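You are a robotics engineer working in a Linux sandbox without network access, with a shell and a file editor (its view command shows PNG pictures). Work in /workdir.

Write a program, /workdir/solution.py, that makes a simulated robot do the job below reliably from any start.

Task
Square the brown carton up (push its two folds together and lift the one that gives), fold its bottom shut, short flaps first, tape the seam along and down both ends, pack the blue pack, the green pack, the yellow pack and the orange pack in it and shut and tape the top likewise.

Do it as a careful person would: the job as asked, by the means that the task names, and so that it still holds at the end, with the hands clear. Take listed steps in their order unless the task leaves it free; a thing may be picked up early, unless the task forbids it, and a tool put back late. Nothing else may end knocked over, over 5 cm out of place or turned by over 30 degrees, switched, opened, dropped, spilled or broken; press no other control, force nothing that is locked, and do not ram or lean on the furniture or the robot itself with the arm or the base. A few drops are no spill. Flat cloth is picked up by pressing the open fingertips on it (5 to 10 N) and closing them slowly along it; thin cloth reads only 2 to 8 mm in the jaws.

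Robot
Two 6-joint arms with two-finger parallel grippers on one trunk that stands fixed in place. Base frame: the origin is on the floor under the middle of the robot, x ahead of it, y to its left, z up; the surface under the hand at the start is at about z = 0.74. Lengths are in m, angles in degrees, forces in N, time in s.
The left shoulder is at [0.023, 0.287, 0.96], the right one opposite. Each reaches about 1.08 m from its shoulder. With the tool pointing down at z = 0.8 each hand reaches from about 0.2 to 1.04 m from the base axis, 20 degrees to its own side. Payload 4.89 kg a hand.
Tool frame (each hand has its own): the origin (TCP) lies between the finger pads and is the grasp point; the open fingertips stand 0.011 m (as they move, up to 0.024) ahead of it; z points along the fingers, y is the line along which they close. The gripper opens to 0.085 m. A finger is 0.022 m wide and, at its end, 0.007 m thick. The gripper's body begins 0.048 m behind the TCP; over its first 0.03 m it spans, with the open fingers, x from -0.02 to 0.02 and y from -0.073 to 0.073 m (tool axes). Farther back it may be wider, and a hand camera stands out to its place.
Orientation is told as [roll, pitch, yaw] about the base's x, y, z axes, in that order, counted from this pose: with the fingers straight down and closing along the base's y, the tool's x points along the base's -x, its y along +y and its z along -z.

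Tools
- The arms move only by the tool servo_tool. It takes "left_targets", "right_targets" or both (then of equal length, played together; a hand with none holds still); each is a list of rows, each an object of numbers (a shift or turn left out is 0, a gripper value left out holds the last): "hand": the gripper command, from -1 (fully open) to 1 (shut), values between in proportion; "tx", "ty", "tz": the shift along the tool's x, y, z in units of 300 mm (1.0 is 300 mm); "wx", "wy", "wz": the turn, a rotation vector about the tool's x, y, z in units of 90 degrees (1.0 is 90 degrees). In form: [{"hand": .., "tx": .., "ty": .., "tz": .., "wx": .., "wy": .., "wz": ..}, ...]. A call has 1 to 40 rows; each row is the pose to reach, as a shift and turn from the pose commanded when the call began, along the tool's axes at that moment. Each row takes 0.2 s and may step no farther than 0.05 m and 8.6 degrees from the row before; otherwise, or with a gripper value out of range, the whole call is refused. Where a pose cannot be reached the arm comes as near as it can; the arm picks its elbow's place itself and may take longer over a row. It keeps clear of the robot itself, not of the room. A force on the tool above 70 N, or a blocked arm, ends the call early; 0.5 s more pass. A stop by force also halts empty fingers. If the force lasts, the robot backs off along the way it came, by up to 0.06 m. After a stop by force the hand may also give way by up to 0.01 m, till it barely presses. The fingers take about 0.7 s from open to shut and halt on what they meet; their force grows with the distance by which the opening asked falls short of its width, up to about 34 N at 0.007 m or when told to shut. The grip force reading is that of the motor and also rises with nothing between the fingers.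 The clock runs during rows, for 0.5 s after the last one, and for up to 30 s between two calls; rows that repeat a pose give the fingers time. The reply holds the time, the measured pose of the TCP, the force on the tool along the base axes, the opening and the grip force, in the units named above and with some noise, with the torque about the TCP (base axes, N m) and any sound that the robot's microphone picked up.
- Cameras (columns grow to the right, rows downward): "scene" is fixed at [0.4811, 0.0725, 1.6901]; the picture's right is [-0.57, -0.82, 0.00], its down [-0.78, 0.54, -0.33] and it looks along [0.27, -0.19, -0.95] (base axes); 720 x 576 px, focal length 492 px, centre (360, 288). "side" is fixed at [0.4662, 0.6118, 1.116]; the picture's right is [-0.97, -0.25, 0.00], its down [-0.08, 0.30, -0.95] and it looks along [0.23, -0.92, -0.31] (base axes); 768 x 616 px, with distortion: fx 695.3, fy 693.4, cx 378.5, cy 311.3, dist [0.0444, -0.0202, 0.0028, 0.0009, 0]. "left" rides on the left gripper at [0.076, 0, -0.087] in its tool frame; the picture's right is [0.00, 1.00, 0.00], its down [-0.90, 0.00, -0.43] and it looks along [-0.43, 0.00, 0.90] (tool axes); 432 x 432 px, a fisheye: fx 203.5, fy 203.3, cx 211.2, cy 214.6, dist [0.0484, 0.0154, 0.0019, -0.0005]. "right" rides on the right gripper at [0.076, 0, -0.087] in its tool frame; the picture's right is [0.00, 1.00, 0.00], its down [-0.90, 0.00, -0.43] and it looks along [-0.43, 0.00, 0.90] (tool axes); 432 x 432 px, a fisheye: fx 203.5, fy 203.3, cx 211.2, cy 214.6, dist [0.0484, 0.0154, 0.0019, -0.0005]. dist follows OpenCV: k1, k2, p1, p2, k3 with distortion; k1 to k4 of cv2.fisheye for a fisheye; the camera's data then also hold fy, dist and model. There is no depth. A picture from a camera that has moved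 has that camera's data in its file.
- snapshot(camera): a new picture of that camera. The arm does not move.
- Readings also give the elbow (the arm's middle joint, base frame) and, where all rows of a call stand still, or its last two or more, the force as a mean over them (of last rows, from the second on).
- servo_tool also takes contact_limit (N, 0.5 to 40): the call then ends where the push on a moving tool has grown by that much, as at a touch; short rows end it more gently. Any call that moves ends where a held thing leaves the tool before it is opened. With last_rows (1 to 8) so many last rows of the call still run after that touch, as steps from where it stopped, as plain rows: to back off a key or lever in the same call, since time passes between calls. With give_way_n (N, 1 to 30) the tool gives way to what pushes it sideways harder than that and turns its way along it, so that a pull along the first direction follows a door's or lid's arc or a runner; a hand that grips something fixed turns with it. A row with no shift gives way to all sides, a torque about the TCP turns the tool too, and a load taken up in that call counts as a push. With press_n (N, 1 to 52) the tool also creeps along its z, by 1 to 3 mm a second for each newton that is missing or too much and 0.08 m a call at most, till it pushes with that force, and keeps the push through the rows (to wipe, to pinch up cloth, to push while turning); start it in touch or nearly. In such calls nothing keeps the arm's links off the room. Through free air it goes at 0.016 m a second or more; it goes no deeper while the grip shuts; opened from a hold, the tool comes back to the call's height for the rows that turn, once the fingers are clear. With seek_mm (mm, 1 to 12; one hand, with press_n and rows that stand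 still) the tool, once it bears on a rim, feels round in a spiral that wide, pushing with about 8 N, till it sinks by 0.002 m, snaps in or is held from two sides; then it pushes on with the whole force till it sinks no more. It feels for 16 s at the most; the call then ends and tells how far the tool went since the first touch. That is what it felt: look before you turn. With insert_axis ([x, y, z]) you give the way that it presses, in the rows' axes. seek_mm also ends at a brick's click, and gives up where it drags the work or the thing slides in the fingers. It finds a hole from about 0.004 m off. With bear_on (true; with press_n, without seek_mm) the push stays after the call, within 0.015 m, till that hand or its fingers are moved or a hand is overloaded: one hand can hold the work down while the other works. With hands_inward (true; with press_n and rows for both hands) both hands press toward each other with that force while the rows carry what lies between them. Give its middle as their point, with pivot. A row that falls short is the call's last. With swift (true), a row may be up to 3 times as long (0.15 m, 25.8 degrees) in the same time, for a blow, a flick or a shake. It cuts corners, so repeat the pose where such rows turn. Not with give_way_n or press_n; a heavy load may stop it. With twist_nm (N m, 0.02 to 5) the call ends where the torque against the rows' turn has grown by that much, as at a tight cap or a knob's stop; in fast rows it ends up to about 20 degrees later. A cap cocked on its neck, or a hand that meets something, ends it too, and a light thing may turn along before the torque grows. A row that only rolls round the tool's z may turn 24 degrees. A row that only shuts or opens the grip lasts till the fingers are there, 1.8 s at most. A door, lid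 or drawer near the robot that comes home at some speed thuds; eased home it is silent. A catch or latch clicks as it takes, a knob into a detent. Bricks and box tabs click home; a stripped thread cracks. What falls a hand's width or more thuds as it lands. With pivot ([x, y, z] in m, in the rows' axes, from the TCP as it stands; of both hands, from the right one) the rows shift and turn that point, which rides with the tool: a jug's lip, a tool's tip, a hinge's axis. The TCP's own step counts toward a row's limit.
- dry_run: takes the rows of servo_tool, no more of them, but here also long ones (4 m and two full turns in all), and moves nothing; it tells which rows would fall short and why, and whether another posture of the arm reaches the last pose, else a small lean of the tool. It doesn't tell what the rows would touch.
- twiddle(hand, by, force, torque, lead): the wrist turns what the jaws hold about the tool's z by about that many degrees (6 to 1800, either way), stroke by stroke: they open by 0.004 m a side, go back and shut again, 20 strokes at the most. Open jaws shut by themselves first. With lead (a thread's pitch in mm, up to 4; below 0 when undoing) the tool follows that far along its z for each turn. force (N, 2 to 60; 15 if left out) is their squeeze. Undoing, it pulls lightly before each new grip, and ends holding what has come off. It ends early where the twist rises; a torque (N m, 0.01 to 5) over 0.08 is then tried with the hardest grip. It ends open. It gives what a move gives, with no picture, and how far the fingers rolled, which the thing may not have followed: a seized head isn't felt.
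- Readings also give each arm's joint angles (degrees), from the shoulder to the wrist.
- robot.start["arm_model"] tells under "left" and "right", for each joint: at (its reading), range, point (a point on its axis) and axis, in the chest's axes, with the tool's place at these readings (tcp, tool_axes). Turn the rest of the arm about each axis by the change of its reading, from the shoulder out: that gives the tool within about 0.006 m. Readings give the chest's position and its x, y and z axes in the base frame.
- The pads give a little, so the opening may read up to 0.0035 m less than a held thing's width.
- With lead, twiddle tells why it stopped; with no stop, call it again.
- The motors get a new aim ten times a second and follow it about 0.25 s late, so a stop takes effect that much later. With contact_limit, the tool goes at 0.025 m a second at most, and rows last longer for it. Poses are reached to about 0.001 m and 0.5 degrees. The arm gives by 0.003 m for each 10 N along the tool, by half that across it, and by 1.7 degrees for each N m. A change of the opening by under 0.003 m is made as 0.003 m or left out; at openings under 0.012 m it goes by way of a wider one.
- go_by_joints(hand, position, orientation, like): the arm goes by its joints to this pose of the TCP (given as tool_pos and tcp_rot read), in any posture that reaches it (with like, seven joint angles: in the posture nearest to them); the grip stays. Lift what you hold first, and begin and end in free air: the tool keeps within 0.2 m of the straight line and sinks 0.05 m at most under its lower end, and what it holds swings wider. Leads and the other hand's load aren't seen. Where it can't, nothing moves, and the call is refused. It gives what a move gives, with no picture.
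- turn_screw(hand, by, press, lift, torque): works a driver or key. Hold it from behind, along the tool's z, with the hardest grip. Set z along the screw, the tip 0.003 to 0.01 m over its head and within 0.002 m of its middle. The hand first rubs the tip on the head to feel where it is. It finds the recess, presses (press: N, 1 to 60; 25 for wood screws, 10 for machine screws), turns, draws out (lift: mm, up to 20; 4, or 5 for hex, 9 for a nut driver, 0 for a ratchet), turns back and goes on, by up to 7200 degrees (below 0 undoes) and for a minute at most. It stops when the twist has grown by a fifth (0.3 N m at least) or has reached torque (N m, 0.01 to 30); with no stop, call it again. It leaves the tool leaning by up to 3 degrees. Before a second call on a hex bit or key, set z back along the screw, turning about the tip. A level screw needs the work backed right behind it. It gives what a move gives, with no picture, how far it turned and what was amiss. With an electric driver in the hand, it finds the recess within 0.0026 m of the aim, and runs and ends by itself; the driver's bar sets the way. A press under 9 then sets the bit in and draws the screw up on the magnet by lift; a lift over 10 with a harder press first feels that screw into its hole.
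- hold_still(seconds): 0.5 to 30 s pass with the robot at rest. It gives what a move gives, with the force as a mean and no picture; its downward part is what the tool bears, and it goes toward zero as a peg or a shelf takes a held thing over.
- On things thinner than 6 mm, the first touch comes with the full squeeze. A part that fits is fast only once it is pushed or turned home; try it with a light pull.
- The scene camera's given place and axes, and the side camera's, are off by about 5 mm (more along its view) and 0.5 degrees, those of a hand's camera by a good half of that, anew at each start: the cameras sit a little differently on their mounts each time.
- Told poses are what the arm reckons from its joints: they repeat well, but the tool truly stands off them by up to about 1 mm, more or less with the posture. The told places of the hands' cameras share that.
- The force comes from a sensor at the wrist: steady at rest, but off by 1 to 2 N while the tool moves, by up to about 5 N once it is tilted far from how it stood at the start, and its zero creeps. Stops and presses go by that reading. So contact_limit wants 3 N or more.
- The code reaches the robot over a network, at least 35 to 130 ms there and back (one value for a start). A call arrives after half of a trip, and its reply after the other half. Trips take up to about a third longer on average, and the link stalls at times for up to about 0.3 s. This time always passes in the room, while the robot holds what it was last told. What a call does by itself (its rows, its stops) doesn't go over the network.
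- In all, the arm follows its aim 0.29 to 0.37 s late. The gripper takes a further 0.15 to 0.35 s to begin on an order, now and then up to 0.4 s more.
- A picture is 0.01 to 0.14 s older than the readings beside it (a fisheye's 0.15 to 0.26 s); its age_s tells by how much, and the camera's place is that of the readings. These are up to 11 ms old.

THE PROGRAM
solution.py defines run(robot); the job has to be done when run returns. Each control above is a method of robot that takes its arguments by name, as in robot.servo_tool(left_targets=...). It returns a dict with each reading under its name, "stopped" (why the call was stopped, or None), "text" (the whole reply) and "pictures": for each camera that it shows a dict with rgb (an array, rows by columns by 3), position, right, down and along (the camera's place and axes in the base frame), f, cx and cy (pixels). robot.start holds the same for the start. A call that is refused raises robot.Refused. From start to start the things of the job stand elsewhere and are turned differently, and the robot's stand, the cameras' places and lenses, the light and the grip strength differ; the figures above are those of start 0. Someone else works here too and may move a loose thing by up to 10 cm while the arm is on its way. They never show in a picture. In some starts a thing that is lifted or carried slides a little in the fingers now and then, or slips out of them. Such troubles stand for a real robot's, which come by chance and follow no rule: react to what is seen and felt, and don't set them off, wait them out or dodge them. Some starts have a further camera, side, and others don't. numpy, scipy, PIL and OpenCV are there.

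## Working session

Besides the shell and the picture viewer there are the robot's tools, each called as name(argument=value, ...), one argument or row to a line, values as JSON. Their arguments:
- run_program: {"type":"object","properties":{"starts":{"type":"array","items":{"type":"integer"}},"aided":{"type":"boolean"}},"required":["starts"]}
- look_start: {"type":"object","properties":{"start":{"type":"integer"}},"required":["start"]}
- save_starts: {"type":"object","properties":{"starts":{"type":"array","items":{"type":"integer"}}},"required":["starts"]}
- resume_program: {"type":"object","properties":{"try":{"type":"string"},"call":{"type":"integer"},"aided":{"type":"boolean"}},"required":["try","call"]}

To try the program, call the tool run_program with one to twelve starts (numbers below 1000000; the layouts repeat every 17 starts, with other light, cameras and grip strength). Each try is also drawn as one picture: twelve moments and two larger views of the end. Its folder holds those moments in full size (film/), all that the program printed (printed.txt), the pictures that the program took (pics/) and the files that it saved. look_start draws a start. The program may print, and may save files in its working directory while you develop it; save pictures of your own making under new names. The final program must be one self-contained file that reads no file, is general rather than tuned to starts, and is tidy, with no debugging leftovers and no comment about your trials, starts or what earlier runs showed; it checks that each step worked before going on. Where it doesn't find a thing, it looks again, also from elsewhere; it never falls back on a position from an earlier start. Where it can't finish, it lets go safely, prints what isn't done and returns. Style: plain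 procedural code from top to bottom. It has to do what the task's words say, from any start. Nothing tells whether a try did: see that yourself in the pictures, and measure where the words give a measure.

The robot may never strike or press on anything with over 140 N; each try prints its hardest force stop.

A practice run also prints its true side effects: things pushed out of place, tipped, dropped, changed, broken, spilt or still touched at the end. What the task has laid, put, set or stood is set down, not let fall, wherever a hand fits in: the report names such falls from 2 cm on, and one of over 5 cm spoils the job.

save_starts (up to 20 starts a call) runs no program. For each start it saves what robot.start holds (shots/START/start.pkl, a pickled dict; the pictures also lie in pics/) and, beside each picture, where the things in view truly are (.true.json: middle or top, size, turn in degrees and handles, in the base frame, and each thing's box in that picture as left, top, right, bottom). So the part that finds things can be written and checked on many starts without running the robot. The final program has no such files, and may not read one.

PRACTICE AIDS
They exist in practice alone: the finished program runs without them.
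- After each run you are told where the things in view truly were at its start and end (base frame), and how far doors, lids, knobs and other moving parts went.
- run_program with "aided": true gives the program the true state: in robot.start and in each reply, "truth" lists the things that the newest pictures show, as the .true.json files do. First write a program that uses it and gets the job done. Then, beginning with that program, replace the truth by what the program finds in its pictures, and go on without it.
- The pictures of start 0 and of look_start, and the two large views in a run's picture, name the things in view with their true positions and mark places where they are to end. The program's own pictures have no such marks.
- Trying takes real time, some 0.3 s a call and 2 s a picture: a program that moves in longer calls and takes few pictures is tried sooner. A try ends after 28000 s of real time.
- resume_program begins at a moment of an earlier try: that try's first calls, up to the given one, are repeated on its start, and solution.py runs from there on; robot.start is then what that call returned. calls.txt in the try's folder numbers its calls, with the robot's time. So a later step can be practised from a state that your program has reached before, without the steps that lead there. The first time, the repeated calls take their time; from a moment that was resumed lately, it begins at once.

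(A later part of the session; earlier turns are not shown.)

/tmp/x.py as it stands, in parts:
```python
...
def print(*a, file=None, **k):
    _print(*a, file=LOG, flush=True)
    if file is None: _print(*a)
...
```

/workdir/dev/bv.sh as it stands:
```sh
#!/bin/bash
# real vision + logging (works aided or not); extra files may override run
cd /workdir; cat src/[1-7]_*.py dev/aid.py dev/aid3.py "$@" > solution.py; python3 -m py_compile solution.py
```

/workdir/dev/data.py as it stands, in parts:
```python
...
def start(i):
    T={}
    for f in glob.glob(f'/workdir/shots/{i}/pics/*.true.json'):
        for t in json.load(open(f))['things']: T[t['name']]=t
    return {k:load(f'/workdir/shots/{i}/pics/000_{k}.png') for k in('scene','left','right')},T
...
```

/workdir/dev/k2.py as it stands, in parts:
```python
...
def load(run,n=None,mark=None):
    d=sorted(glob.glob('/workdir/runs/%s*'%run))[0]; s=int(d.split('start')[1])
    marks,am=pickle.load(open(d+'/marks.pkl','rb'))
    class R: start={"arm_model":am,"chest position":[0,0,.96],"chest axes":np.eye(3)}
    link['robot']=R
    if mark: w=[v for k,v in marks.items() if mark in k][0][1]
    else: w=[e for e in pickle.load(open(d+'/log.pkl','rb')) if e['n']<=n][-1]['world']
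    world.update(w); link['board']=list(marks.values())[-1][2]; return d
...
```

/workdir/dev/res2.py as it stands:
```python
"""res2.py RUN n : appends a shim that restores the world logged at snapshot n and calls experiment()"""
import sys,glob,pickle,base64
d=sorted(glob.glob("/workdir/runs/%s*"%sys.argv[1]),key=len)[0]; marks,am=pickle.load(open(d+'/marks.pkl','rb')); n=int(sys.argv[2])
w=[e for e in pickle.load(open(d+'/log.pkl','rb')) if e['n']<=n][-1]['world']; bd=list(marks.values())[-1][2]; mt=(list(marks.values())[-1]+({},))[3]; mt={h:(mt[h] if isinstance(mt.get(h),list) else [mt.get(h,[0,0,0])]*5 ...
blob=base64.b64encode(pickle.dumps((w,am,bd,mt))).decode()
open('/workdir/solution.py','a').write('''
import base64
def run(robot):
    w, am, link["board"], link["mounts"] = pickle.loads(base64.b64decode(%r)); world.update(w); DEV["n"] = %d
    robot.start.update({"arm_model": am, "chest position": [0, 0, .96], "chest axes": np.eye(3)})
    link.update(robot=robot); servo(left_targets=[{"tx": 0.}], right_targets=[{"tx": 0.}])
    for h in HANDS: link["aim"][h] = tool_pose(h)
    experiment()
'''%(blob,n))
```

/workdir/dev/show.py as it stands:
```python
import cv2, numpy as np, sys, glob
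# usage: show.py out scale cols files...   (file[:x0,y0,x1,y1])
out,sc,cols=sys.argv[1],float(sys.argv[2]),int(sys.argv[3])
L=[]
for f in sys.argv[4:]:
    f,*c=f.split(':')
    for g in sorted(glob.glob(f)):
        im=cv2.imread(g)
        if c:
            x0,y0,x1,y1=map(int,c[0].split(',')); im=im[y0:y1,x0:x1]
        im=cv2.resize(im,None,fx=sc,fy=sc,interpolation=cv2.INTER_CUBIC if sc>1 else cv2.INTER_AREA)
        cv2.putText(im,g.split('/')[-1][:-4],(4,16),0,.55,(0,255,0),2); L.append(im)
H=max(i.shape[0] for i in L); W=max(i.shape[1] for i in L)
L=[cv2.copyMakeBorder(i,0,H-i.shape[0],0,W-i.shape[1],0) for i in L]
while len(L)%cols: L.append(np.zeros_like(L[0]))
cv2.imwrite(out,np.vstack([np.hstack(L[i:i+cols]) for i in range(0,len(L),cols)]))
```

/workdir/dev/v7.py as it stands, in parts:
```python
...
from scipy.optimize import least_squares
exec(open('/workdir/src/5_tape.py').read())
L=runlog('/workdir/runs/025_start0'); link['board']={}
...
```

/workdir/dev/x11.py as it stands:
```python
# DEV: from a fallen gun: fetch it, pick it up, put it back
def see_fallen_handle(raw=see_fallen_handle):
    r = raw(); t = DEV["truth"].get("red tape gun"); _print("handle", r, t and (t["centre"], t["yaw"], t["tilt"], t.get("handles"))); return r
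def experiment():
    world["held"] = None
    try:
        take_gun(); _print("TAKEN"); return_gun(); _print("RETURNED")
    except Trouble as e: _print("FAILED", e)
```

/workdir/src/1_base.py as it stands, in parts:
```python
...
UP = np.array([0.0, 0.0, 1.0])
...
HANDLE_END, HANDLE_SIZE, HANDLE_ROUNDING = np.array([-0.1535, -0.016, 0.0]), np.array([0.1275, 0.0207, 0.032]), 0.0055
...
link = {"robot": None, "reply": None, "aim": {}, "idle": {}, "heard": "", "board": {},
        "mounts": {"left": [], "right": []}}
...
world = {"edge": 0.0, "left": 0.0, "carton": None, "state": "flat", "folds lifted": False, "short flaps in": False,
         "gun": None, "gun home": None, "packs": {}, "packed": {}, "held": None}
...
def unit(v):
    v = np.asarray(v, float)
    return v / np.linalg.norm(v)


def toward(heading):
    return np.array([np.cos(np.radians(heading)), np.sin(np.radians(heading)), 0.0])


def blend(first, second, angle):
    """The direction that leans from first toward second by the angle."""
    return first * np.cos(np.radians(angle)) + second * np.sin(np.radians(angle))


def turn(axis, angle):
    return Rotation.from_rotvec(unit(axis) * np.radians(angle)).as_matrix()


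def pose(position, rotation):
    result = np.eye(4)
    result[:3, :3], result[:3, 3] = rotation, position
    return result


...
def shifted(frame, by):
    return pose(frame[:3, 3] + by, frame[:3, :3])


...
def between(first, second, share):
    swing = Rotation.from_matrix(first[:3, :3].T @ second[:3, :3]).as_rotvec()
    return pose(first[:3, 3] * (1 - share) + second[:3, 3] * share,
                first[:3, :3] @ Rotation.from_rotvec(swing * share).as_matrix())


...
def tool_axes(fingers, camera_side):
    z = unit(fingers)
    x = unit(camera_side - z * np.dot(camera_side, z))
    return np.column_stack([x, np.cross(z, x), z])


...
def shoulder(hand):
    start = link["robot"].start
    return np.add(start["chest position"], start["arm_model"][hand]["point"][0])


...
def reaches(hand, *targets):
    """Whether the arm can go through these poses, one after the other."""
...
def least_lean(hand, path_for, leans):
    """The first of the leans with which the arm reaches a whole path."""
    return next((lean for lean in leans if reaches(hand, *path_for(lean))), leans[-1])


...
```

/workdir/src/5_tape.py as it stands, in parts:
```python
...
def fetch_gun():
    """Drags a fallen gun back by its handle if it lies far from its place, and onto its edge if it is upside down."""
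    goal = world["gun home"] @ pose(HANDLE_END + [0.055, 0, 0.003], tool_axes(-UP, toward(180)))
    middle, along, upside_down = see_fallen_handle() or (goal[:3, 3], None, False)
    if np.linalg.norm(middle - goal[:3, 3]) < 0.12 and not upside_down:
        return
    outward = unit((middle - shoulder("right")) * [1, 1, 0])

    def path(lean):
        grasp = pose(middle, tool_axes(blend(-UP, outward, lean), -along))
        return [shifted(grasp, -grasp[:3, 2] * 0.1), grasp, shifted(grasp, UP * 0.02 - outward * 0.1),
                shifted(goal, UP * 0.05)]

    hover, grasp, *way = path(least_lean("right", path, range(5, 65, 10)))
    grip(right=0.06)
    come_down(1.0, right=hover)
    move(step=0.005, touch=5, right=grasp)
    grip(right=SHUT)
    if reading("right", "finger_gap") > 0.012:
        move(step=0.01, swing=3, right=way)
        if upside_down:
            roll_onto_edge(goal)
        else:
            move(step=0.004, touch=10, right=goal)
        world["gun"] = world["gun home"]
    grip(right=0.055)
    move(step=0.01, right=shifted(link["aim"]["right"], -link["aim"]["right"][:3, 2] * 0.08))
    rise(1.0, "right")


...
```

resume_program(
  try="079_start5",
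  call=137,
  aided=true,
)

```text
start 5: the program ran to its end; ended at 418 s after 62 calls; force stops 0; side effects: pk carton back bottom is still touched; pk carton front bottom is still touched; picture: runs/084_start5/film.png
truly, at the start (base frame, m): brown carton middle [0.726, -0.178, 0.742], turned -70.0 degrees; blue pack middle [0.934, 0.125, 0.757], turned -163.0 degrees; brown carton inside top [0.686, -0.192, 0.818], turned -70.0 degrees; green pack middle [0.799, 0.041, 0.755], turned -58.0 degrees; yellow pack middle [0.83, 0.149, 0.753], turned 53.0 degrees; orange pack middle [0.681, 0.13, 0.754], turned -102.0 degrees; brown carton back bottom flap middle [0.697, -0.348, 0.751], turned to 0.0 degrees (shut 90.0, open 0.0); brown carton front bottom flap middle [0.645, -0.208, 0.742], turned to 0.0 degrees (shut 90.0, open 0.0); brown carton left bottom flap middle [0.638, -0.178, 0.748], turned to 0.0 degrees (shut 90.0, open 0.0); brown carton right bottom flap middle [0.711, -0.375, 0.744], turned to -0.0 degrees (shut 90.0, open 0.0); brown carton back wall middle [0.778, -0.318, 0.751], turned to 178.0 degrees (shut 90.0, open 0.0); brown carton left wall middle [0.715, -0.149, 0.748], turned to 2.0 degrees (shut 90.0, open 0.0); brown carton right wall middle [0.788, -0.347, 0.744], turned to 2.0 degrees (shut 90.0, open 0.0); brown carton back top flap middle [0.859, -0.288, 0.751], turned to 0.0 degrees (shut 90.0, open 0.0); brown carton left top flap middle [0.793, -0.121, 0.748], turned to 0.0 degrees (shut 90.0, open 0.0); brown carton front top flap middle [0.807, -0.148, 0.742], turned to 0.0 degrees (shut 90.0, open 0.0)
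truly, at the end (base frame, m): brown carton middle [0.64, -0.157, 0.864], turned -49.0 degrees; blue pack middle [0.934, 0.125, 0.757], turned -163.0 degrees; brown carton inside top [0.698, -0.107, 0.906], turned -49.0 degrees; green pack middle [0.799, 0.041, 0.755], turned -58.0 degrees; yellow pack middle [0.83, 0.149, 0.753], turned 53.0 degrees; orange pack middle [0.681, 0.13, 0.754], turned -102.0 degrees; brown carton left bottom flap middle [0.653, -0.057, 0.908], turned to 89.6 degrees (shut 90.0, open 0.0); brown carton left wall middle [0.629, -0.028, 0.864], turned to 88.3 degrees (shut 90.0, open 0.0); brown carton front bottom flap middle [0.669, -0.132, 0.914], turned to 87.2 degrees (shut 90.0, open 0.0); brown carton back bottom flap middle [0.73, -0.084, 0.914], turned to 87.1 degrees (shut 90.0, open 0.0); brown carton back wall middle [0.759, -0.059, 0.864], turned to 91.7 degrees (shut 90.0, open 0.0); brown carton left top flap middle [0.629, -0.028, 0.781], turned to -0.0 degrees (shut 90.0, open 0.0); brown carton right bottom flap middle [0.745, -0.159, 0.909], turned to 89.6 degrees (shut 90.0, open 0.0); brown carton front top flap middle [0.64, -0.157, 0.778], turned to 0.2 degrees (shut 90.0, open 0.0); brown carton back top flap middle [0.758, -0.06, 0.778], turned to 1.7 degrees (shut 90.0, open 0.0); brown carton right wall middle [0.77, -0.189, 0.864], turned to 88.3 degrees (shut 90.0, open 0.0)
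truly, parts that move: brown carton back bottom flap turns from 90 (shut) to 0 (open) degrees: 0 at the start, 0 to 90.4 on the way, 87.1 at the end; brown carton front bottom flap turns from 90 (shut) to 0 (open) degrees: 0 at the start, 0 to 90.3 on the way, 87.2 at the end; brown carton left bottom flap turns from 90 (shut) to 0 (open) degrees: 0 at the start, 0 to 93.7 on the way, 89.6 at the end; brown carton right bottom flap turns from 90 (shut) to 0 (open) degrees: -0 at the start, -0 to 95.9 on the way, 89.6 at the end; brown carton back wall turns from 90 (shut) to 0 (open) degrees: 178 at the start, 45 to 178 on the way, 91.7 at the end; brown carton left wall turns from 90 (shut) to 0 (open) degrees: 2 at the start, 2 to 135.1 on the way, 88.3 at the end; brown carton right wall turns from 90 (shut) to 0 (open) degrees: 2 at the start, 2 to 135.1 on the way, 88.3 at the end; brown carton back top flap turns from 90 (shut) to 0 (open) degrees: 0 at the start, -0.8 to 2.1 on the way, 1.7 at the end
handle (array([ 1.0543, -0.5996,  0.7805]), array([-0.5386,  0.8357,  0.1074]), np.True_) None
handle (array([ 0.7996, -0.5539,  0.7843]), array([ 0.5403, -0.8415, -0.0007]), np.False_) None
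TAKEN
RETURNED
```

```bash
cd /workdir; sed -e 's/| l \[[^r]*r \[/| [/' runs/084_start5/moves.txt | cut -c1-170 | sed -n 8,50p;  python3 dev/show.py /tmp/a.png 0.62 4 runs/084_start5/film/*.png:230,60,720,480; bash dev/bv.sh dev/x11.py; python3 dev/res2.py 079_start2 141
```

```text
150 t314 travel:330 come_down:337 fetch_gun:1249 | [1.0119, -0.5918, 1.0] F[-0.3, 0.2, -1.0] g0.0607 
151 t316 come_down:338 fetch_gun:1249 take_gun:1296 | [1.0113, -0.5921, 0.871] F[0.2, 1.0, -0.2] g0.0607 
152 t320 fetch_gun:1250 take_gun:1296 experiment:1760 | [1.052, -0.5997, 0.7804] F[0.2, -0.3, -0.9] g0.0607 
153 t323 grip:307 fetch_gun:1251 take_gun:1296 | [1.0513, -0.6003, 0.7814] F[0.7, -1.8, 2.7] g0.0264 
154 t332 fetch_gun:1253 take_gun:1296 experiment:1760 | [0.8496, -0.5667, 0.816] F[0.0, -0.3, -4.1] g0.0220 
155 t335 fetch_gun:1253 take_gun:1296 experiment:1760 | [0.8061, -0.5611, 0.8219] F[-0.3, -0.3, -3.2] g0.0220 
156 t341 roll_onto_edge:1231 fetch_gun:1255 take_gun:1296 | [0.8065, -0.5619, 0.8192] F[-3.1, -2.2, 3.9] g0.0220 
157 t344 grip:307 fetch_gun:1259 take_gun:1296 | [0.8061, -0.5618, 0.8196] F[-2.5, -0.4, 1.3] g0.0548 
158 t346 fetch_gun:1260 take_gun:1296 experiment:1760 | [0.7904, -0.6365, 0.8381] F[-1.2, -0.5, 1.2] g0.0548 
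159 t348 rise:342 fetch_gun:1261 take_gun:1296 | [0.7909, -0.6362, 1.0012] F[-0.8, -0.1, 0.9] g0.0548 
160 t351 travel:330 look_at:482 search:491 | [0.9159, -0.5496, 0.986] F[-0.5, -0.1, -0.8] g0.0548 
   >> 161 gun None 
162 t352 travel:330 look_at:482 search:493 | [0.91, -0.6248, 1.0112] F[-0.2, 0.1, -0.2] g0.0548 
   >> 163 gun None 
164 t355 travel:330 look_at:482 roll_shown:696 | [0.7189, -0.6828, 1.0059] F[0.0, -0.4, 0.0] g0.0548 
166 t358 travel:330 look_at:482 roll_shown:696 | [0.9078, -0.3846, 1.0104] F[0.5, 0.1, -0.1] g0.0548 
168 t361 grip:307 close_on_handle:1200 lay_gun_flat:1217 | [0.9079, -0.3835, 1.0105] F[-0.5, -0.7, 0.0] g0.0656 
169 t362 travel:330 come_down:337 close_on_handle:1201 | [0.812, -0.543, 0.9999] F[0.1, 0.0, -0.4] g0.0656 
170 t364 come_down:338 close_on_handle:1201 lay_gun_flat:1217 | [0.8128, -0.5435, 0.8316] F[-0.3, -0.3, -0.3] g0.0656 
171 t368 close_on_handle:1202 lay_gun_flat:1217 take_gun:1300 | [0.8126, -0.5435, 0.7714] F[0.3, 0.1, -0.3] g0.0656 
172 t369 grip:307 close_on_handle:1204 lay_gun_flat:1217 | [0.8135, -0.5437, 0.7712] F[1.2, -0.8, -0.7] g0.0337 
173 t374 lay_gun_flat:1219 take_gun:1300 experiment:1760 | [0.8125, -0.5434, 0.7839] F[-1.2, -0.3, -1.8] g0.0337 
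174 t375 grip:307 lay_gun_flat:1220 take_gun:1300 | [0.8125, -0.5434, 0.7832] F[-0.5, 0.3, -2.2] g0.0605 
175 t378 lay_gun_flat:1221 take_gun:1300 experiment:1760 | [0.7627, -0.5735, 0.8369] F[-0.8, 0.0, -0.8] g0.0601 
176 t380 rise:342 take_gun:1307 experiment:1760 | [0.7622, -0.5735, 0.9996] F[-1.1, -0.3, -0.5] g0.0601 
177 t383 travel:330 look_at:482 see_fallen_handle:729 | [0.9464, -0.4388, 1.0069] F[-0.4, -0.5, -0.7] g0.0601 
179 t385 travel:330 look_at:482 see_fallen_handle:729 | [0.9462, -0.6374, 1.0065] F[0.1, -0.3, -0.6] g0.0601 
181 t387 travel:330 look_at:482 search:491 | [0.914, -0.6199, 1.0104] F[-0.7, 0.2, -0.6] g0.0601 
   >> 182 gun (array([ 0.8634, -0.6176]), -56) 
183 t389 grip:307 close_on_handle:1200 lift_gun:1266 | [0.9138, -0.62, 1.0105] F[-0.4, 0.3, -0.7] g0.0651 
184 t391 travel:330 come_down:337 close_on_handle:1201 | [0.8139, -0.5733, 0.9994] F[0.3, 0.8, -1.6] g0.0651 
185 t393 come_down:338 close_on_handle:1201 lift_gun:1266 | [0.8144, -0.5738, 0.8317] F[0.2, -0.3, -1.7] g0.0651 
186 t396 close_on_handle:1202 lift_gun:1266 take_gun:1301 | [0.8145, -0.5737, 0.7714] F[0.2, 0.6, -1.4] g0.0651 
187 t398 grip:307 close_on_handle:1204 lift_gun:1266 | [0.8146, -0.5738, 0.7705] F[-0.5, 0.4, -1.8] g0.0235 
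   >> 188 handle [-2.2 -1.2  6.6  6. ] (array([-2.5,  2.8,  3.2]), 2) roller [ 631. -258.  -94.]
189 t400 lift_gun:1275 take_gun:1301 experiment:1760 | [0.8147, -0.5733, 0.8011] F[0.3, -0.1, -5.9] g0.0235 
190 t402 rise:342 lift_gun:1276 take_gun:1301 | [0.8142, -0.5734, 0.9696] F[0.3, -0.2, -6.6] g0.0235 
   >> 191 handle [-2.7 -1.2  6.5  6.3] (array([-2.8,  3.4,  2.3]), 3) roller [ 630. -258.  102.]
192 t405 travel:330 put_gun_back:1283 return_gun:1317 | [0.8415, -0.5618, 0.9997] F[-0.2, 0.3, -6.0] g0.0235 
   >> 193 handle [-3.2 -0.8  6.2  4.9] (array([-1.9,  3. ,  2.1]), 3) roller [596. -46. 133.]
194 t408 put_gun_back:1285 return_gun:1317 experiment:1760 | [0.8458, -0.5626, 0.7971] F[0.3, 0.2, -5.8] g0.0235 
195 t410 put_gun_back:1286 return_gun:1317 experiment:1760 | [0.8462, -0.5618, 0.7703] F[-0.4, 0.2, -3.5] g0.0235 stopped in row 9 (right hand): the force on the tool cha
196 t412 grip:307 put_gun_back:1288 return_gun:1317 | [0.8468, -0.5626, 0.7705] F[-0.5, 0.3, -1.7] g0.0605 
```

View /tmp/a.png

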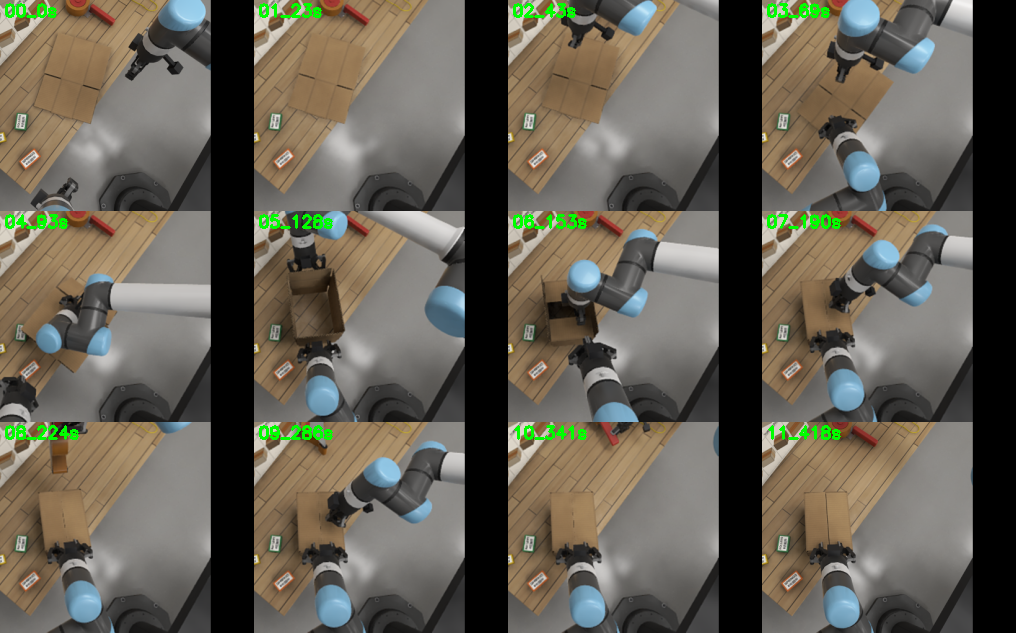

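resume_program(
  try="079_start2",
  call=141,
  aided=true,
)

```text
start 2: the program ran to its end; ended at 309 s after 6 calls; force stops 0; side effects: pk carton back bottom is still touched; pk carton front bottom is still touched; picture: runs/085_start2/film.png
truly, at the start (base frame, m): blue pack middle [0.656, 0.085, 0.757], turned -68.0 degrees; brown carton inside top [0.789, -0.075, 0.818], turned -109.0 degrees; green pack middle [0.884, 0.115, 0.755], turned -31.0 degrees; yellow pack middle [0.748, 0.169, 0.753], turned 111.0 degrees; orange pack middle [0.655, 0.175, 0.754], turned 11.0 degrees; brown carton back bottom flap middle [0.697, -0.201, 0.751], turned to 0.0 degrees (shut 90.0, open 0.0); brown carton right bottom flap middle [0.691, -0.231, 0.744], turned to -0.0 degrees (shut 90.0, open 0.0); brown carton front bottom flap middle [0.747, -0.06, 0.742], turned to 0.0 degrees (shut 90.0, open 0.0); brown carton back wall middle [0.778, -0.23, 0.751], turned to 178.0 degrees (shut 90.0, open 0.0); brown carton right wall middle [0.768, -0.259, 0.744], turned to 2.0 degrees (shut 90.0, open 0.0); brown carton left bottom flap middle [0.761, -0.033, 0.748], turned to 0.0 degrees (shut 90.0, open 0.0); brown carton left wall middle [0.838, -0.06, 0.748], turned to 2.0 degrees (shut 90.0, open 0.0); brown carton back top flap middle [0.86, -0.259, 0.751], turned to 0.0 degrees (shut 90.0, open 0.0); brown carton right top flap middle [0.846, -0.286, 0.744], turned to -0.0 degrees (shut 90.0, open 0.0)
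truly, at the end (base frame, m): brown carton middle [0.644, -0.164, 0.864], turned -47.0 degrees; blue pack middle [0.656, 0.085, 0.757], turned -68.0 degrees; brown carton inside top [0.699, -0.112, 0.906], turned -47.0 degrees; green pack middle [0.884, 0.115, 0.755], turned -31.0 degrees; yellow pack middle [0.748, 0.169, 0.753], turned 111.0 degrees; orange pack middle [0.655, 0.175, 0.754], turned 11.0 degrees; brown carton left bottom flap middle [0.653, -0.063, 0.908], turned to 90.0 degrees (shut 90.0, open 0.0); brown carton left wall middle [0.627, -0.035, 0.864], turned to 88.7 degrees (shut 90.0, open 0.0); brown carton front bottom flap middle [0.671, -0.138, 0.912], turned to 90.3 degrees (shut 90.0, open 0.0); brown carton back bottom flap middle [0.73, -0.087, 0.912], turned to 90.3 degrees (shut 90.0, open 0.0); brown carton back wall middle [0.757, -0.061, 0.864], turned to 91.3 degrees (shut 90.0, open 0.0); brown carton left top flap middle [0.627, -0.035, 0.781], turned to 0.0 degrees (shut 90.0, open 0.0); brown carton right bottom flap middle [0.748, -0.162, 0.908], turned to 90.0 degrees (shut 90.0, open 0.0); brown carton back top flap middle [0.757, -0.062, 0.778], turned to 1.1 degrees (shut 90.0, open 0.0); brown carton front top flap middle [0.644, -0.164, 0.778], turned to 0.5 degrees (shut 90.0, open 0.0); brown carton right wall middle [0.774, -0.19, 0.864], turned to 88.7 degrees (shut 90.0, open 0.0)
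truly, parts that move: brown carton back bottom flap turns from 90 (shut) to 0 (open) degrees: 0 at the start, 0 to 90.4 on the way, 90.3 at the end; brown carton right bottom flap turns from 90 (shut) to 0 (open) degrees: -0 at the start, -0 to 93.9 on the way, 90 at the end; brown carton front bottom flap turns from 90 (shut) to 0 (open) degrees: 0 at the start, 0 to 90.3 on the way, 90.3 at the end; brown carton back wall turns from 90 (shut) to 0 (open) degrees: 178 at the start, 45 to 178 on the way, 91.3 at the end; brown carton right wall turns from 90 (shut) to 0 (open) degrees: 2 at the start, 2 to 135.1 on the way, 88.7 at the end; brown carton left bottom flap turns from 90 (shut) to 0 (open) degrees: 0 at the start, 0 to 92.6 on the way, 90 at the end; brown carton left wall turns from 90 (shut) to 0 (open) degrees: 2 at the start, 2 to 135.1 on the way, 88.7 at the end; brown carton back top flap turns from 90 (shut) to 0 (open) degrees: 0 at the start, -1.3 to 1.1 on the way, 1.1 at the end
handle (array([ 1.0391, -0.4936,  0.7631]), array([-0.9872,  0.1581,  0.0191]), np.True_) None
FAILED a pose is out of reach
```

```bash
cd /workdir; python3 - <<'EOF'
p='src/5_tape.py'; s=open(p).read()
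s=s.replace('''        return [shifted(grasp, -grasp[:3, 2] * 0.1), grasp, shifted(grasp, UP * 0.02 - outward * 0.1),
                shifted(goal, UP * 0.05)]
''','''        drawn, over = shifted(grasp, UP * 0.02 - outward * 0.1), shifted(goal, UP * 0.05)
        return [shifted(grasp, -grasp[:3, 2] * 0.1), grasp, drawn, between(drawn, over, 0.5), over]
''')
open(p,'w').write(s)
EOF
cat > dev/k9.py <<'EOF'
exec(open('/workdir/dev/k2.py').read())
for r,xs in (('079_start2',(.9,1.04)),('079_start5',(1.0,1.08)),('083_start146',(1.05,1.1))):
  load(r,60); world['gun home']=world['gun']
  goal = world["gun home"] @ pose(HANDLE_END + [0.055, 0, 0.003], tool_axes(-UP, toward(180)))
  for x in xs:
    o=[]
    for h in range(-180,180,15):
      middle=np.array([x,world['gun'][1,3]-.02,.77]); along=toward(h); outward = unit((middle - shoulder("right")) * [1, 1, 0]); c=''
      for side in (1,-1):
        def path(lean):
            grasp = pose(middle, tool_axes(blend(-UP, outward, lean), -along*side))
            drawn, over = shifted(grasp, UP * 0.02 - outward * 0.1), shifted(goal@pose([0,0,0],turn(UP,90-90*side)), UP * 0.05)
            return [shifted(grasp, -grasp[:3, 2] * 0.1), grasp, drawn, between(drawn, over, 0.5), over]
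        c+=next((str(l//10) for l in range(5,65,10) if reaches('right',*path(l))),'-')
      o.append(c)
    print(r,x,' '.join(o))
print(link['robot'].start['arm_model']['right']['range'])
EOF
python3 dev/k9.py
```

```text
079_start2 0.9 -0 -0 30 0- 0- 0- 0- 0- 0- 0- 0- 0- 00 00 00 00 00 00 00 00 00 00 00 50
079_start2 1.04 -2 -2 32 2- 2- 2- 2- 2- 2- 2- 2- 2- 22 22 22 22 22 22 22 22 22 22 22 42
079_start5 1.0 1- 1- 1- 1- 1- 1- 1- 1- 1- 1- 1- 1- 11 11 11 11 11 11 11 11 11 11 11 -1
079_start5 1.08 3- 3- 3- 3- 3- 3- 3- 3- 3- 3- 3- 3- 33 33 33 33 33 33 33 33 33 33 33 -3
083_start146 1.05 3- 3- 3- 3- 3- 3- 3- 3- 3- 3- 3- 3- 33 33 33 33 33 33 33 33 33 33 33 -3
083_start146 1.1 -- -- -- -- -- -- -- -- -- -- -- -- -- -- -- -- -- -- -- -- -- -- -- --
[[-170.0, 170.0], [-95.0, 112.0], [0.0, 0.0], [2.0, 164.0], [-66.0, 273.0], [-170.0, 170.0], [-175.0, 175.0]]
```

```bash
cd /workdir; python3 - <<'EOF'
p='src/5_tape.py'; s=open(p).read()
s=s.replace('''    def path(lean):
        grasp = pose(middle, tool_axes(blend(-UP, outward, lean), -along))
''','''    def path(slant):
        grasp = pose(middle, tool_axes(blend(-UP, outward, slant[0]), turn(UP, slant[1]) @ -along))
''')
s=s.replace('''    hover, grasp, *way = path(least_lean("right", path, range(5, 65, 10)))
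''','''    slants = [(lean, twist) for twist in (0, 12, -12, 24, -24) for lean in range(5, 55, 10)]
    hover, grasp, *way = path(least_lean("right", path, slants))
''')
open(p,'w').write(s)
EOF
bash dev/bv.sh dev/x11.py; python3 dev/res2.py 079_start2 141
```

```text
(no output)
```

resume_program(
  try="079_start2",
  call=141,
  aided=true,
)

```text
start 2: the program ran to its end; ended at 460 s after 81 calls; force stops 0; side effects: pk carton back bottom is still touched; pk carton front bottom is still touched; picture: runs/086_start2/film.png
truly, at the start (base frame, m): blue pack middle [0.656, 0.085, 0.757], turned -68.0 degrees; brown carton inside top [0.789, -0.075, 0.818], turned -109.0 degrees; green pack middle [0.884, 0.115, 0.755], turned -31.0 degrees; yellow pack middle [0.748, 0.169, 0.753], turned 111.0 degrees; orange pack middle [0.655, 0.175, 0.754], turned 11.0 degrees; brown carton back bottom flap middle [0.697, -0.201, 0.751], turned to 0.0 degrees (shut 90.0, open 0.0); brown carton right bottom flap middle [0.691, -0.231, 0.744], turned to -0.0 degrees (shut 90.0, open 0.0); brown carton front bottom flap middle [0.747, -0.06, 0.742], turned to 0.0 degrees (shut 90.0, open 0.0); brown carton back wall middle [0.778, -0.23, 0.751], turned to 178.0 degrees (shut 90.0, open 0.0); brown carton right wall middle [0.768, -0.259, 0.744], turned to 2.0 degrees (shut 90.0, open 0.0); brown carton left bottom flap middle [0.761, -0.033, 0.748], turned to 0.0 degrees (shut 90.0, open 0.0); brown carton left wall middle [0.838, -0.06, 0.748], turned to 2.0 degrees (shut 90.0, open 0.0); brown carton back top flap middle [0.86, -0.259, 0.751], turned to 0.0 degrees (shut 90.0, open 0.0); brown carton right top flap middle [0.846,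 -0.286, 0.744], turned to -0.0 degrees (shut 90.0, open 0.0)
truly, at the end (base frame, m): brown carton middle [0.643, -0.165, 0.864], turned -47.0 degrees; blue pack middle [0.656, 0.085, 0.757], turned -68.0 degrees; brown carton inside top [0.699, -0.112, 0.906], turned -47.0 degrees; green pack middle [0.884, 0.115, 0.755], turned -31.0 degrees; yellow pack middle [0.748, 0.169, 0.753], turned 111.0 degrees; orange pack middle [0.655, 0.175, 0.754], turned 11.0 degrees; brown carton left bottom flap middle [0.652, -0.064, 0.909], turned to 89.5 degrees (shut 90.0, open 0.0); brown carton left wall middle [0.627, -0.036, 0.864], turned to 88.6 degrees (shut 90.0, open 0.0); brown carton front bottom flap middle [0.671, -0.139, 0.916], turned to 84.6 degrees (shut 90.0, open 0.0); brown carton back bottom flap middle [0.729, -0.088, 0.916], turned to 83.6 degrees (shut 90.0, open 0.0); brown carton back wall middle [0.757, -0.062, 0.864], turned to 91.4 degrees (shut 90.0, open 0.0); brown carton left top flap middle [0.627, -0.036, 0.781], turned to 0.0 degrees (shut 90.0, open 0.0); brown carton right bottom flap middle [0.748, -0.163, 0.909], turned to 89.4 degrees (shut 90.0, open 0.0); brown carton front top flap middle [0.644, -0.165, 0.778], turned to 1.1 degrees (shut 90.0, open 0.0); brown carton back top flap middle [0.757, -0.062, 0.778], turned to 0.3 degrees (shut 90.0, open 0.0); brown carton right wall middle [0.774, -0.191, 0.864], turned to 88.6 degrees (shut 90.0, open 0.0)
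truly, parts that move: brown carton back bottom flap turns from 90 (shut) to 0 (open) degrees: 0 at the start, 0 to 90.3 on the way, 83.6 at the end; brown carton right bottom flap turns from 90 (shut) to 0 (open) degrees: -0 at the start, -0 to 90 on the way, 89.4 at the end; brown carton front bottom flap turns from 90 (shut) to 0 (open) degrees: 0 at the start, 0 to 90.3 on the way, 84.6 at the end; brown carton back wall turns from 90 (shut) to 0 (open) degrees: 178 at the start, 91.3 to 178 on the way, 91.4 at the end; brown carton right wall turns from 90 (shut) to 0 (open) degrees: 2 at the start, 2 to 88.7 on the way, 88.6 at the end; brown carton left bottom flap turns from 90 (shut) to 0 (open) degrees: 0 at the start, 0 to 90 on the way, 89.5 at the end; brown carton left wall turns from 90 (shut) to 0 (open) degrees: 2 at the start, 2 to 88.7 on the way, 88.6 at the end; brown carton back top flap turns from 90 (shut) to 0 (open) degrees: 0 at the start, 0 to 1.3 on the way, 0.3 at the end
handle (array([ 1.0357, -0.4927,  0.7675]), array([-0.989 ,  0.1464, -0.0199]), np.True_) None
handle (array([ 0.7246, -0.5249,  0.7705]), array([ 0.8917, -0.4462,  0.0756]), np.False_) None
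handle (array([ 0.729 , -0.4986,  0.7728]), array([ 0.8429,  0.5373, -0.0291]), np.False_) None
TAKEN
RETURNED
```

```bash
cd /workdir; R=$(ls -d runs/* | sort | tail -1); sed -e 's/| l \[[^r]*r \[/| [/' $R/moves.txt | grep -E "fetch|roll_onto|lay_gun|>>" | cut -c1-150 | head -32;  python3 dev/show.py /tmp/a.png 0.7 4 $(ls $R/pics/*_right.png | tail -n +2 | head -8)
```

```text
147 t308 grip:307 fetch_gun:1249 take_gun:1297 | [0.8992, -0.5337, 1.006] F[-0.1, 0.3, 0.7] g0.0607 
148 t314 travel:330 come_down:337 fetch_gun:1250 | [0.9787, -0.4883, 0.9994] F[-0.5, 0.4, 0.8] g0.0607 
149 t316 come_down:338 fetch_gun:1250 take_gun:1297 | [0.979, -0.4883, 0.8492] F[-0.6, 0.5, 1.7] g0.0607 
150 t320 fetch_gun:1251 take_gun:1297 experiment:1761 | [1.0355, -0.492, 0.7669] F[-0.6, 0.5, 1.3] g0.0607 
151 t322 grip:307 fetch_gun:1252 take_gun:1297 | [1.0354, -0.4916, 0.768] F[-2.4, 0.7, 4.1] g0.0220 
152 t331 fetch_gun:1254 take_gun:1297 experiment:1761 | [0.7837, -0.5022, 0.8104] F[-0.1, 0.0, -2.9] g0.0220 
153 t335 fetch_gun:1254 take_gun:1297 experiment:1761 | [0.7049, -0.5104, 0.8226] F[0.5, 0.2, -3.5] g0.0220 
154 t341 roll_onto_edge:1231 fetch_gun:1256 take_gun:1297 | [0.7058, -0.5118, 0.8185] F[2.0, -2.6, 1.2] g0.0220 
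155 t343 grip:307 fetch_gun:1260 take_gun:1297 | [0.7054, -0.5118, 0.819] F[2.3, -0.8, -2.5] g0.0555 
156 t345 fetch_gun:1261 take_gun:1297 experiment:1761 | [0.7221, -0.5861, 0.8382] F[2.5, -0.3, -2.6] g0.0555 
157 t348 rise:342 fetch_gun:1262 take_gun:1297 | [0.722, -0.5861, 0.9996] F[2.4, -0.5, -2.9] g0.0555 
   >> 159 gun None 
   >> 161 gun None 
166 t362 grip:307 close_on_handle:1200 lay_gun_flat:1217 | [0.7479, -0.3145, 1.0066] F[0.7, -0.4, 0.2] g0.0655 
168 t368 come_down:338 close_on_handle:1201 lay_gun_flat:1217 | [0.7085, -0.5023, 0.8302] F[-0.1, -0.1, 0.7] g0.0655 
169 t372 close_on_handle:1202 lay_gun_flat:1217 take_gun:1301 | [0.708, -0.5023, 0.771] F[0.0, 0.1, 1.1] g0.0655 
170 t373 grip:307 close_on_handle:1204 lay_gun_flat:1217 | [0.7084, -0.5027, 0.7703] F[-0.4, 0.9, 0.8] g0.0335 
171 t378 lay_gun_flat:1219 take_gun:1301 experiment:1761 | [0.7087, -0.5029, 0.7832] F[0.7, 0.6, -2.5] g0.0335 
172 t380 grip:307 lay_gun_flat:1220 take_gun:1301 | [0.7086, -0.503, 0.7821] F[0.8, 0.2, -1.7] g0.0600 
173 t382 lay_gun_flat:1221 take_gun:1301 experiment:1761 | [0.6804, -0.554, 0.8369] F[0.9, 0.7, -0.7] g0.0600 
   >> 179 gun None 
   >> 181 gun (array([ 0.7926, -0.5354]), -24) 
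   >> 183 gun (array([ 0.792 , -0.5374]), -26) 2.0 -1.4 h1.1
   >> 189 handle [-2.2 -1.9  1.9 -0.5] (array([-2.8,  2.7,  5.3]), 3) roller [ 521. -213.  -85.]
   >> 192 handle [ 11.9  -4.   13.2 -26.2] (array([-10.4,  -2.1, -60.2]), 35) roller [ 497. -231.  -29.]
   >> 194 handle [ 5.6 -3.4 14.1  1.9] (array([-10.4,  -2.5, -60.8]), 35) roller [372. -66.   4.]
   >> 205 gun (array([ 0.7846, -0.4436]), 33) 
   >> 211 handle [-0.7 -0.8  1.3 -0.3] (array([-0.1,  0.7, -0.1]), 0) roller [373. -32. -95.]
   >> 214 handle [-0.7 -0.8  2.1  0.7] (array([-0.2,  1.7, -0. ]), 1) roller [370. -30. 101.]
   >> 216 handle [-0.7 -0.8  2.1  1. ] (array([-0.2,  1.8, -0.5]), 0) roller [367. -35. 132.]
   >> 222 gun (array([ 0.781 , -0.4443]), 33) 
```

View /tmp/a.png

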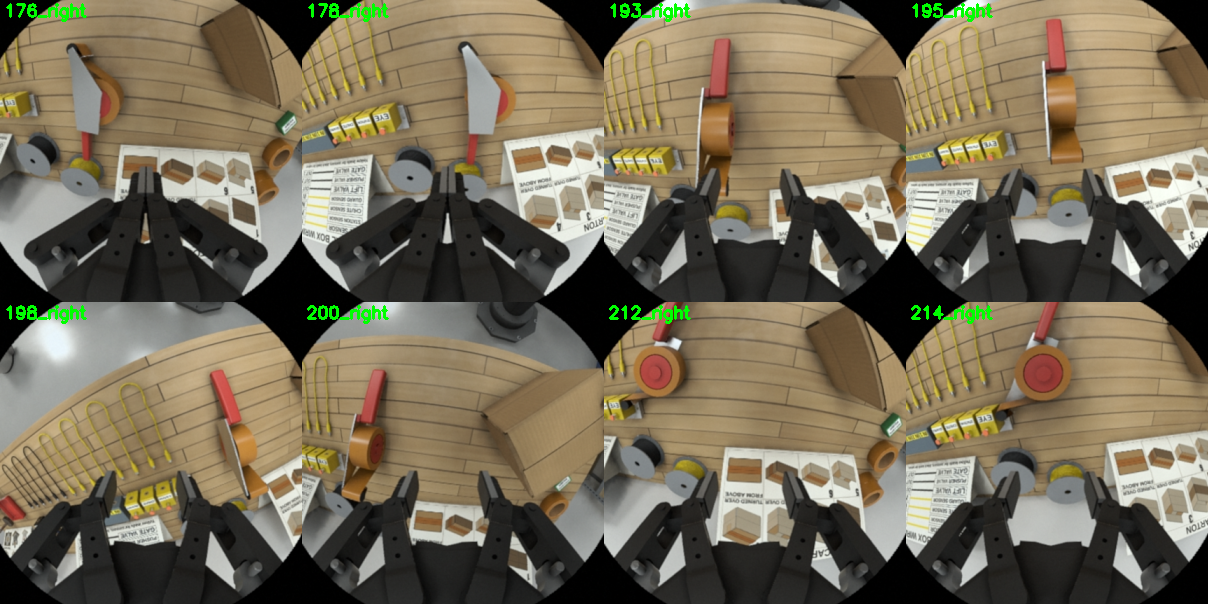

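```bash
cd /workdir && bash dev/bf.sh && awk 'length>120' solution.py | wc -l && wc -l solution.py && python3 -m pyflakes solution.py; cp solution.py dev/final_087.py; cat dev/bf.sh
```

```text
0
1666 solution.py
#!/bin/bash
# final build
cd /workdir; cat src/[1-7]_*.py > solution.py; python3 -m py_compile solution.py
python3.13: No module named pyflakes
```

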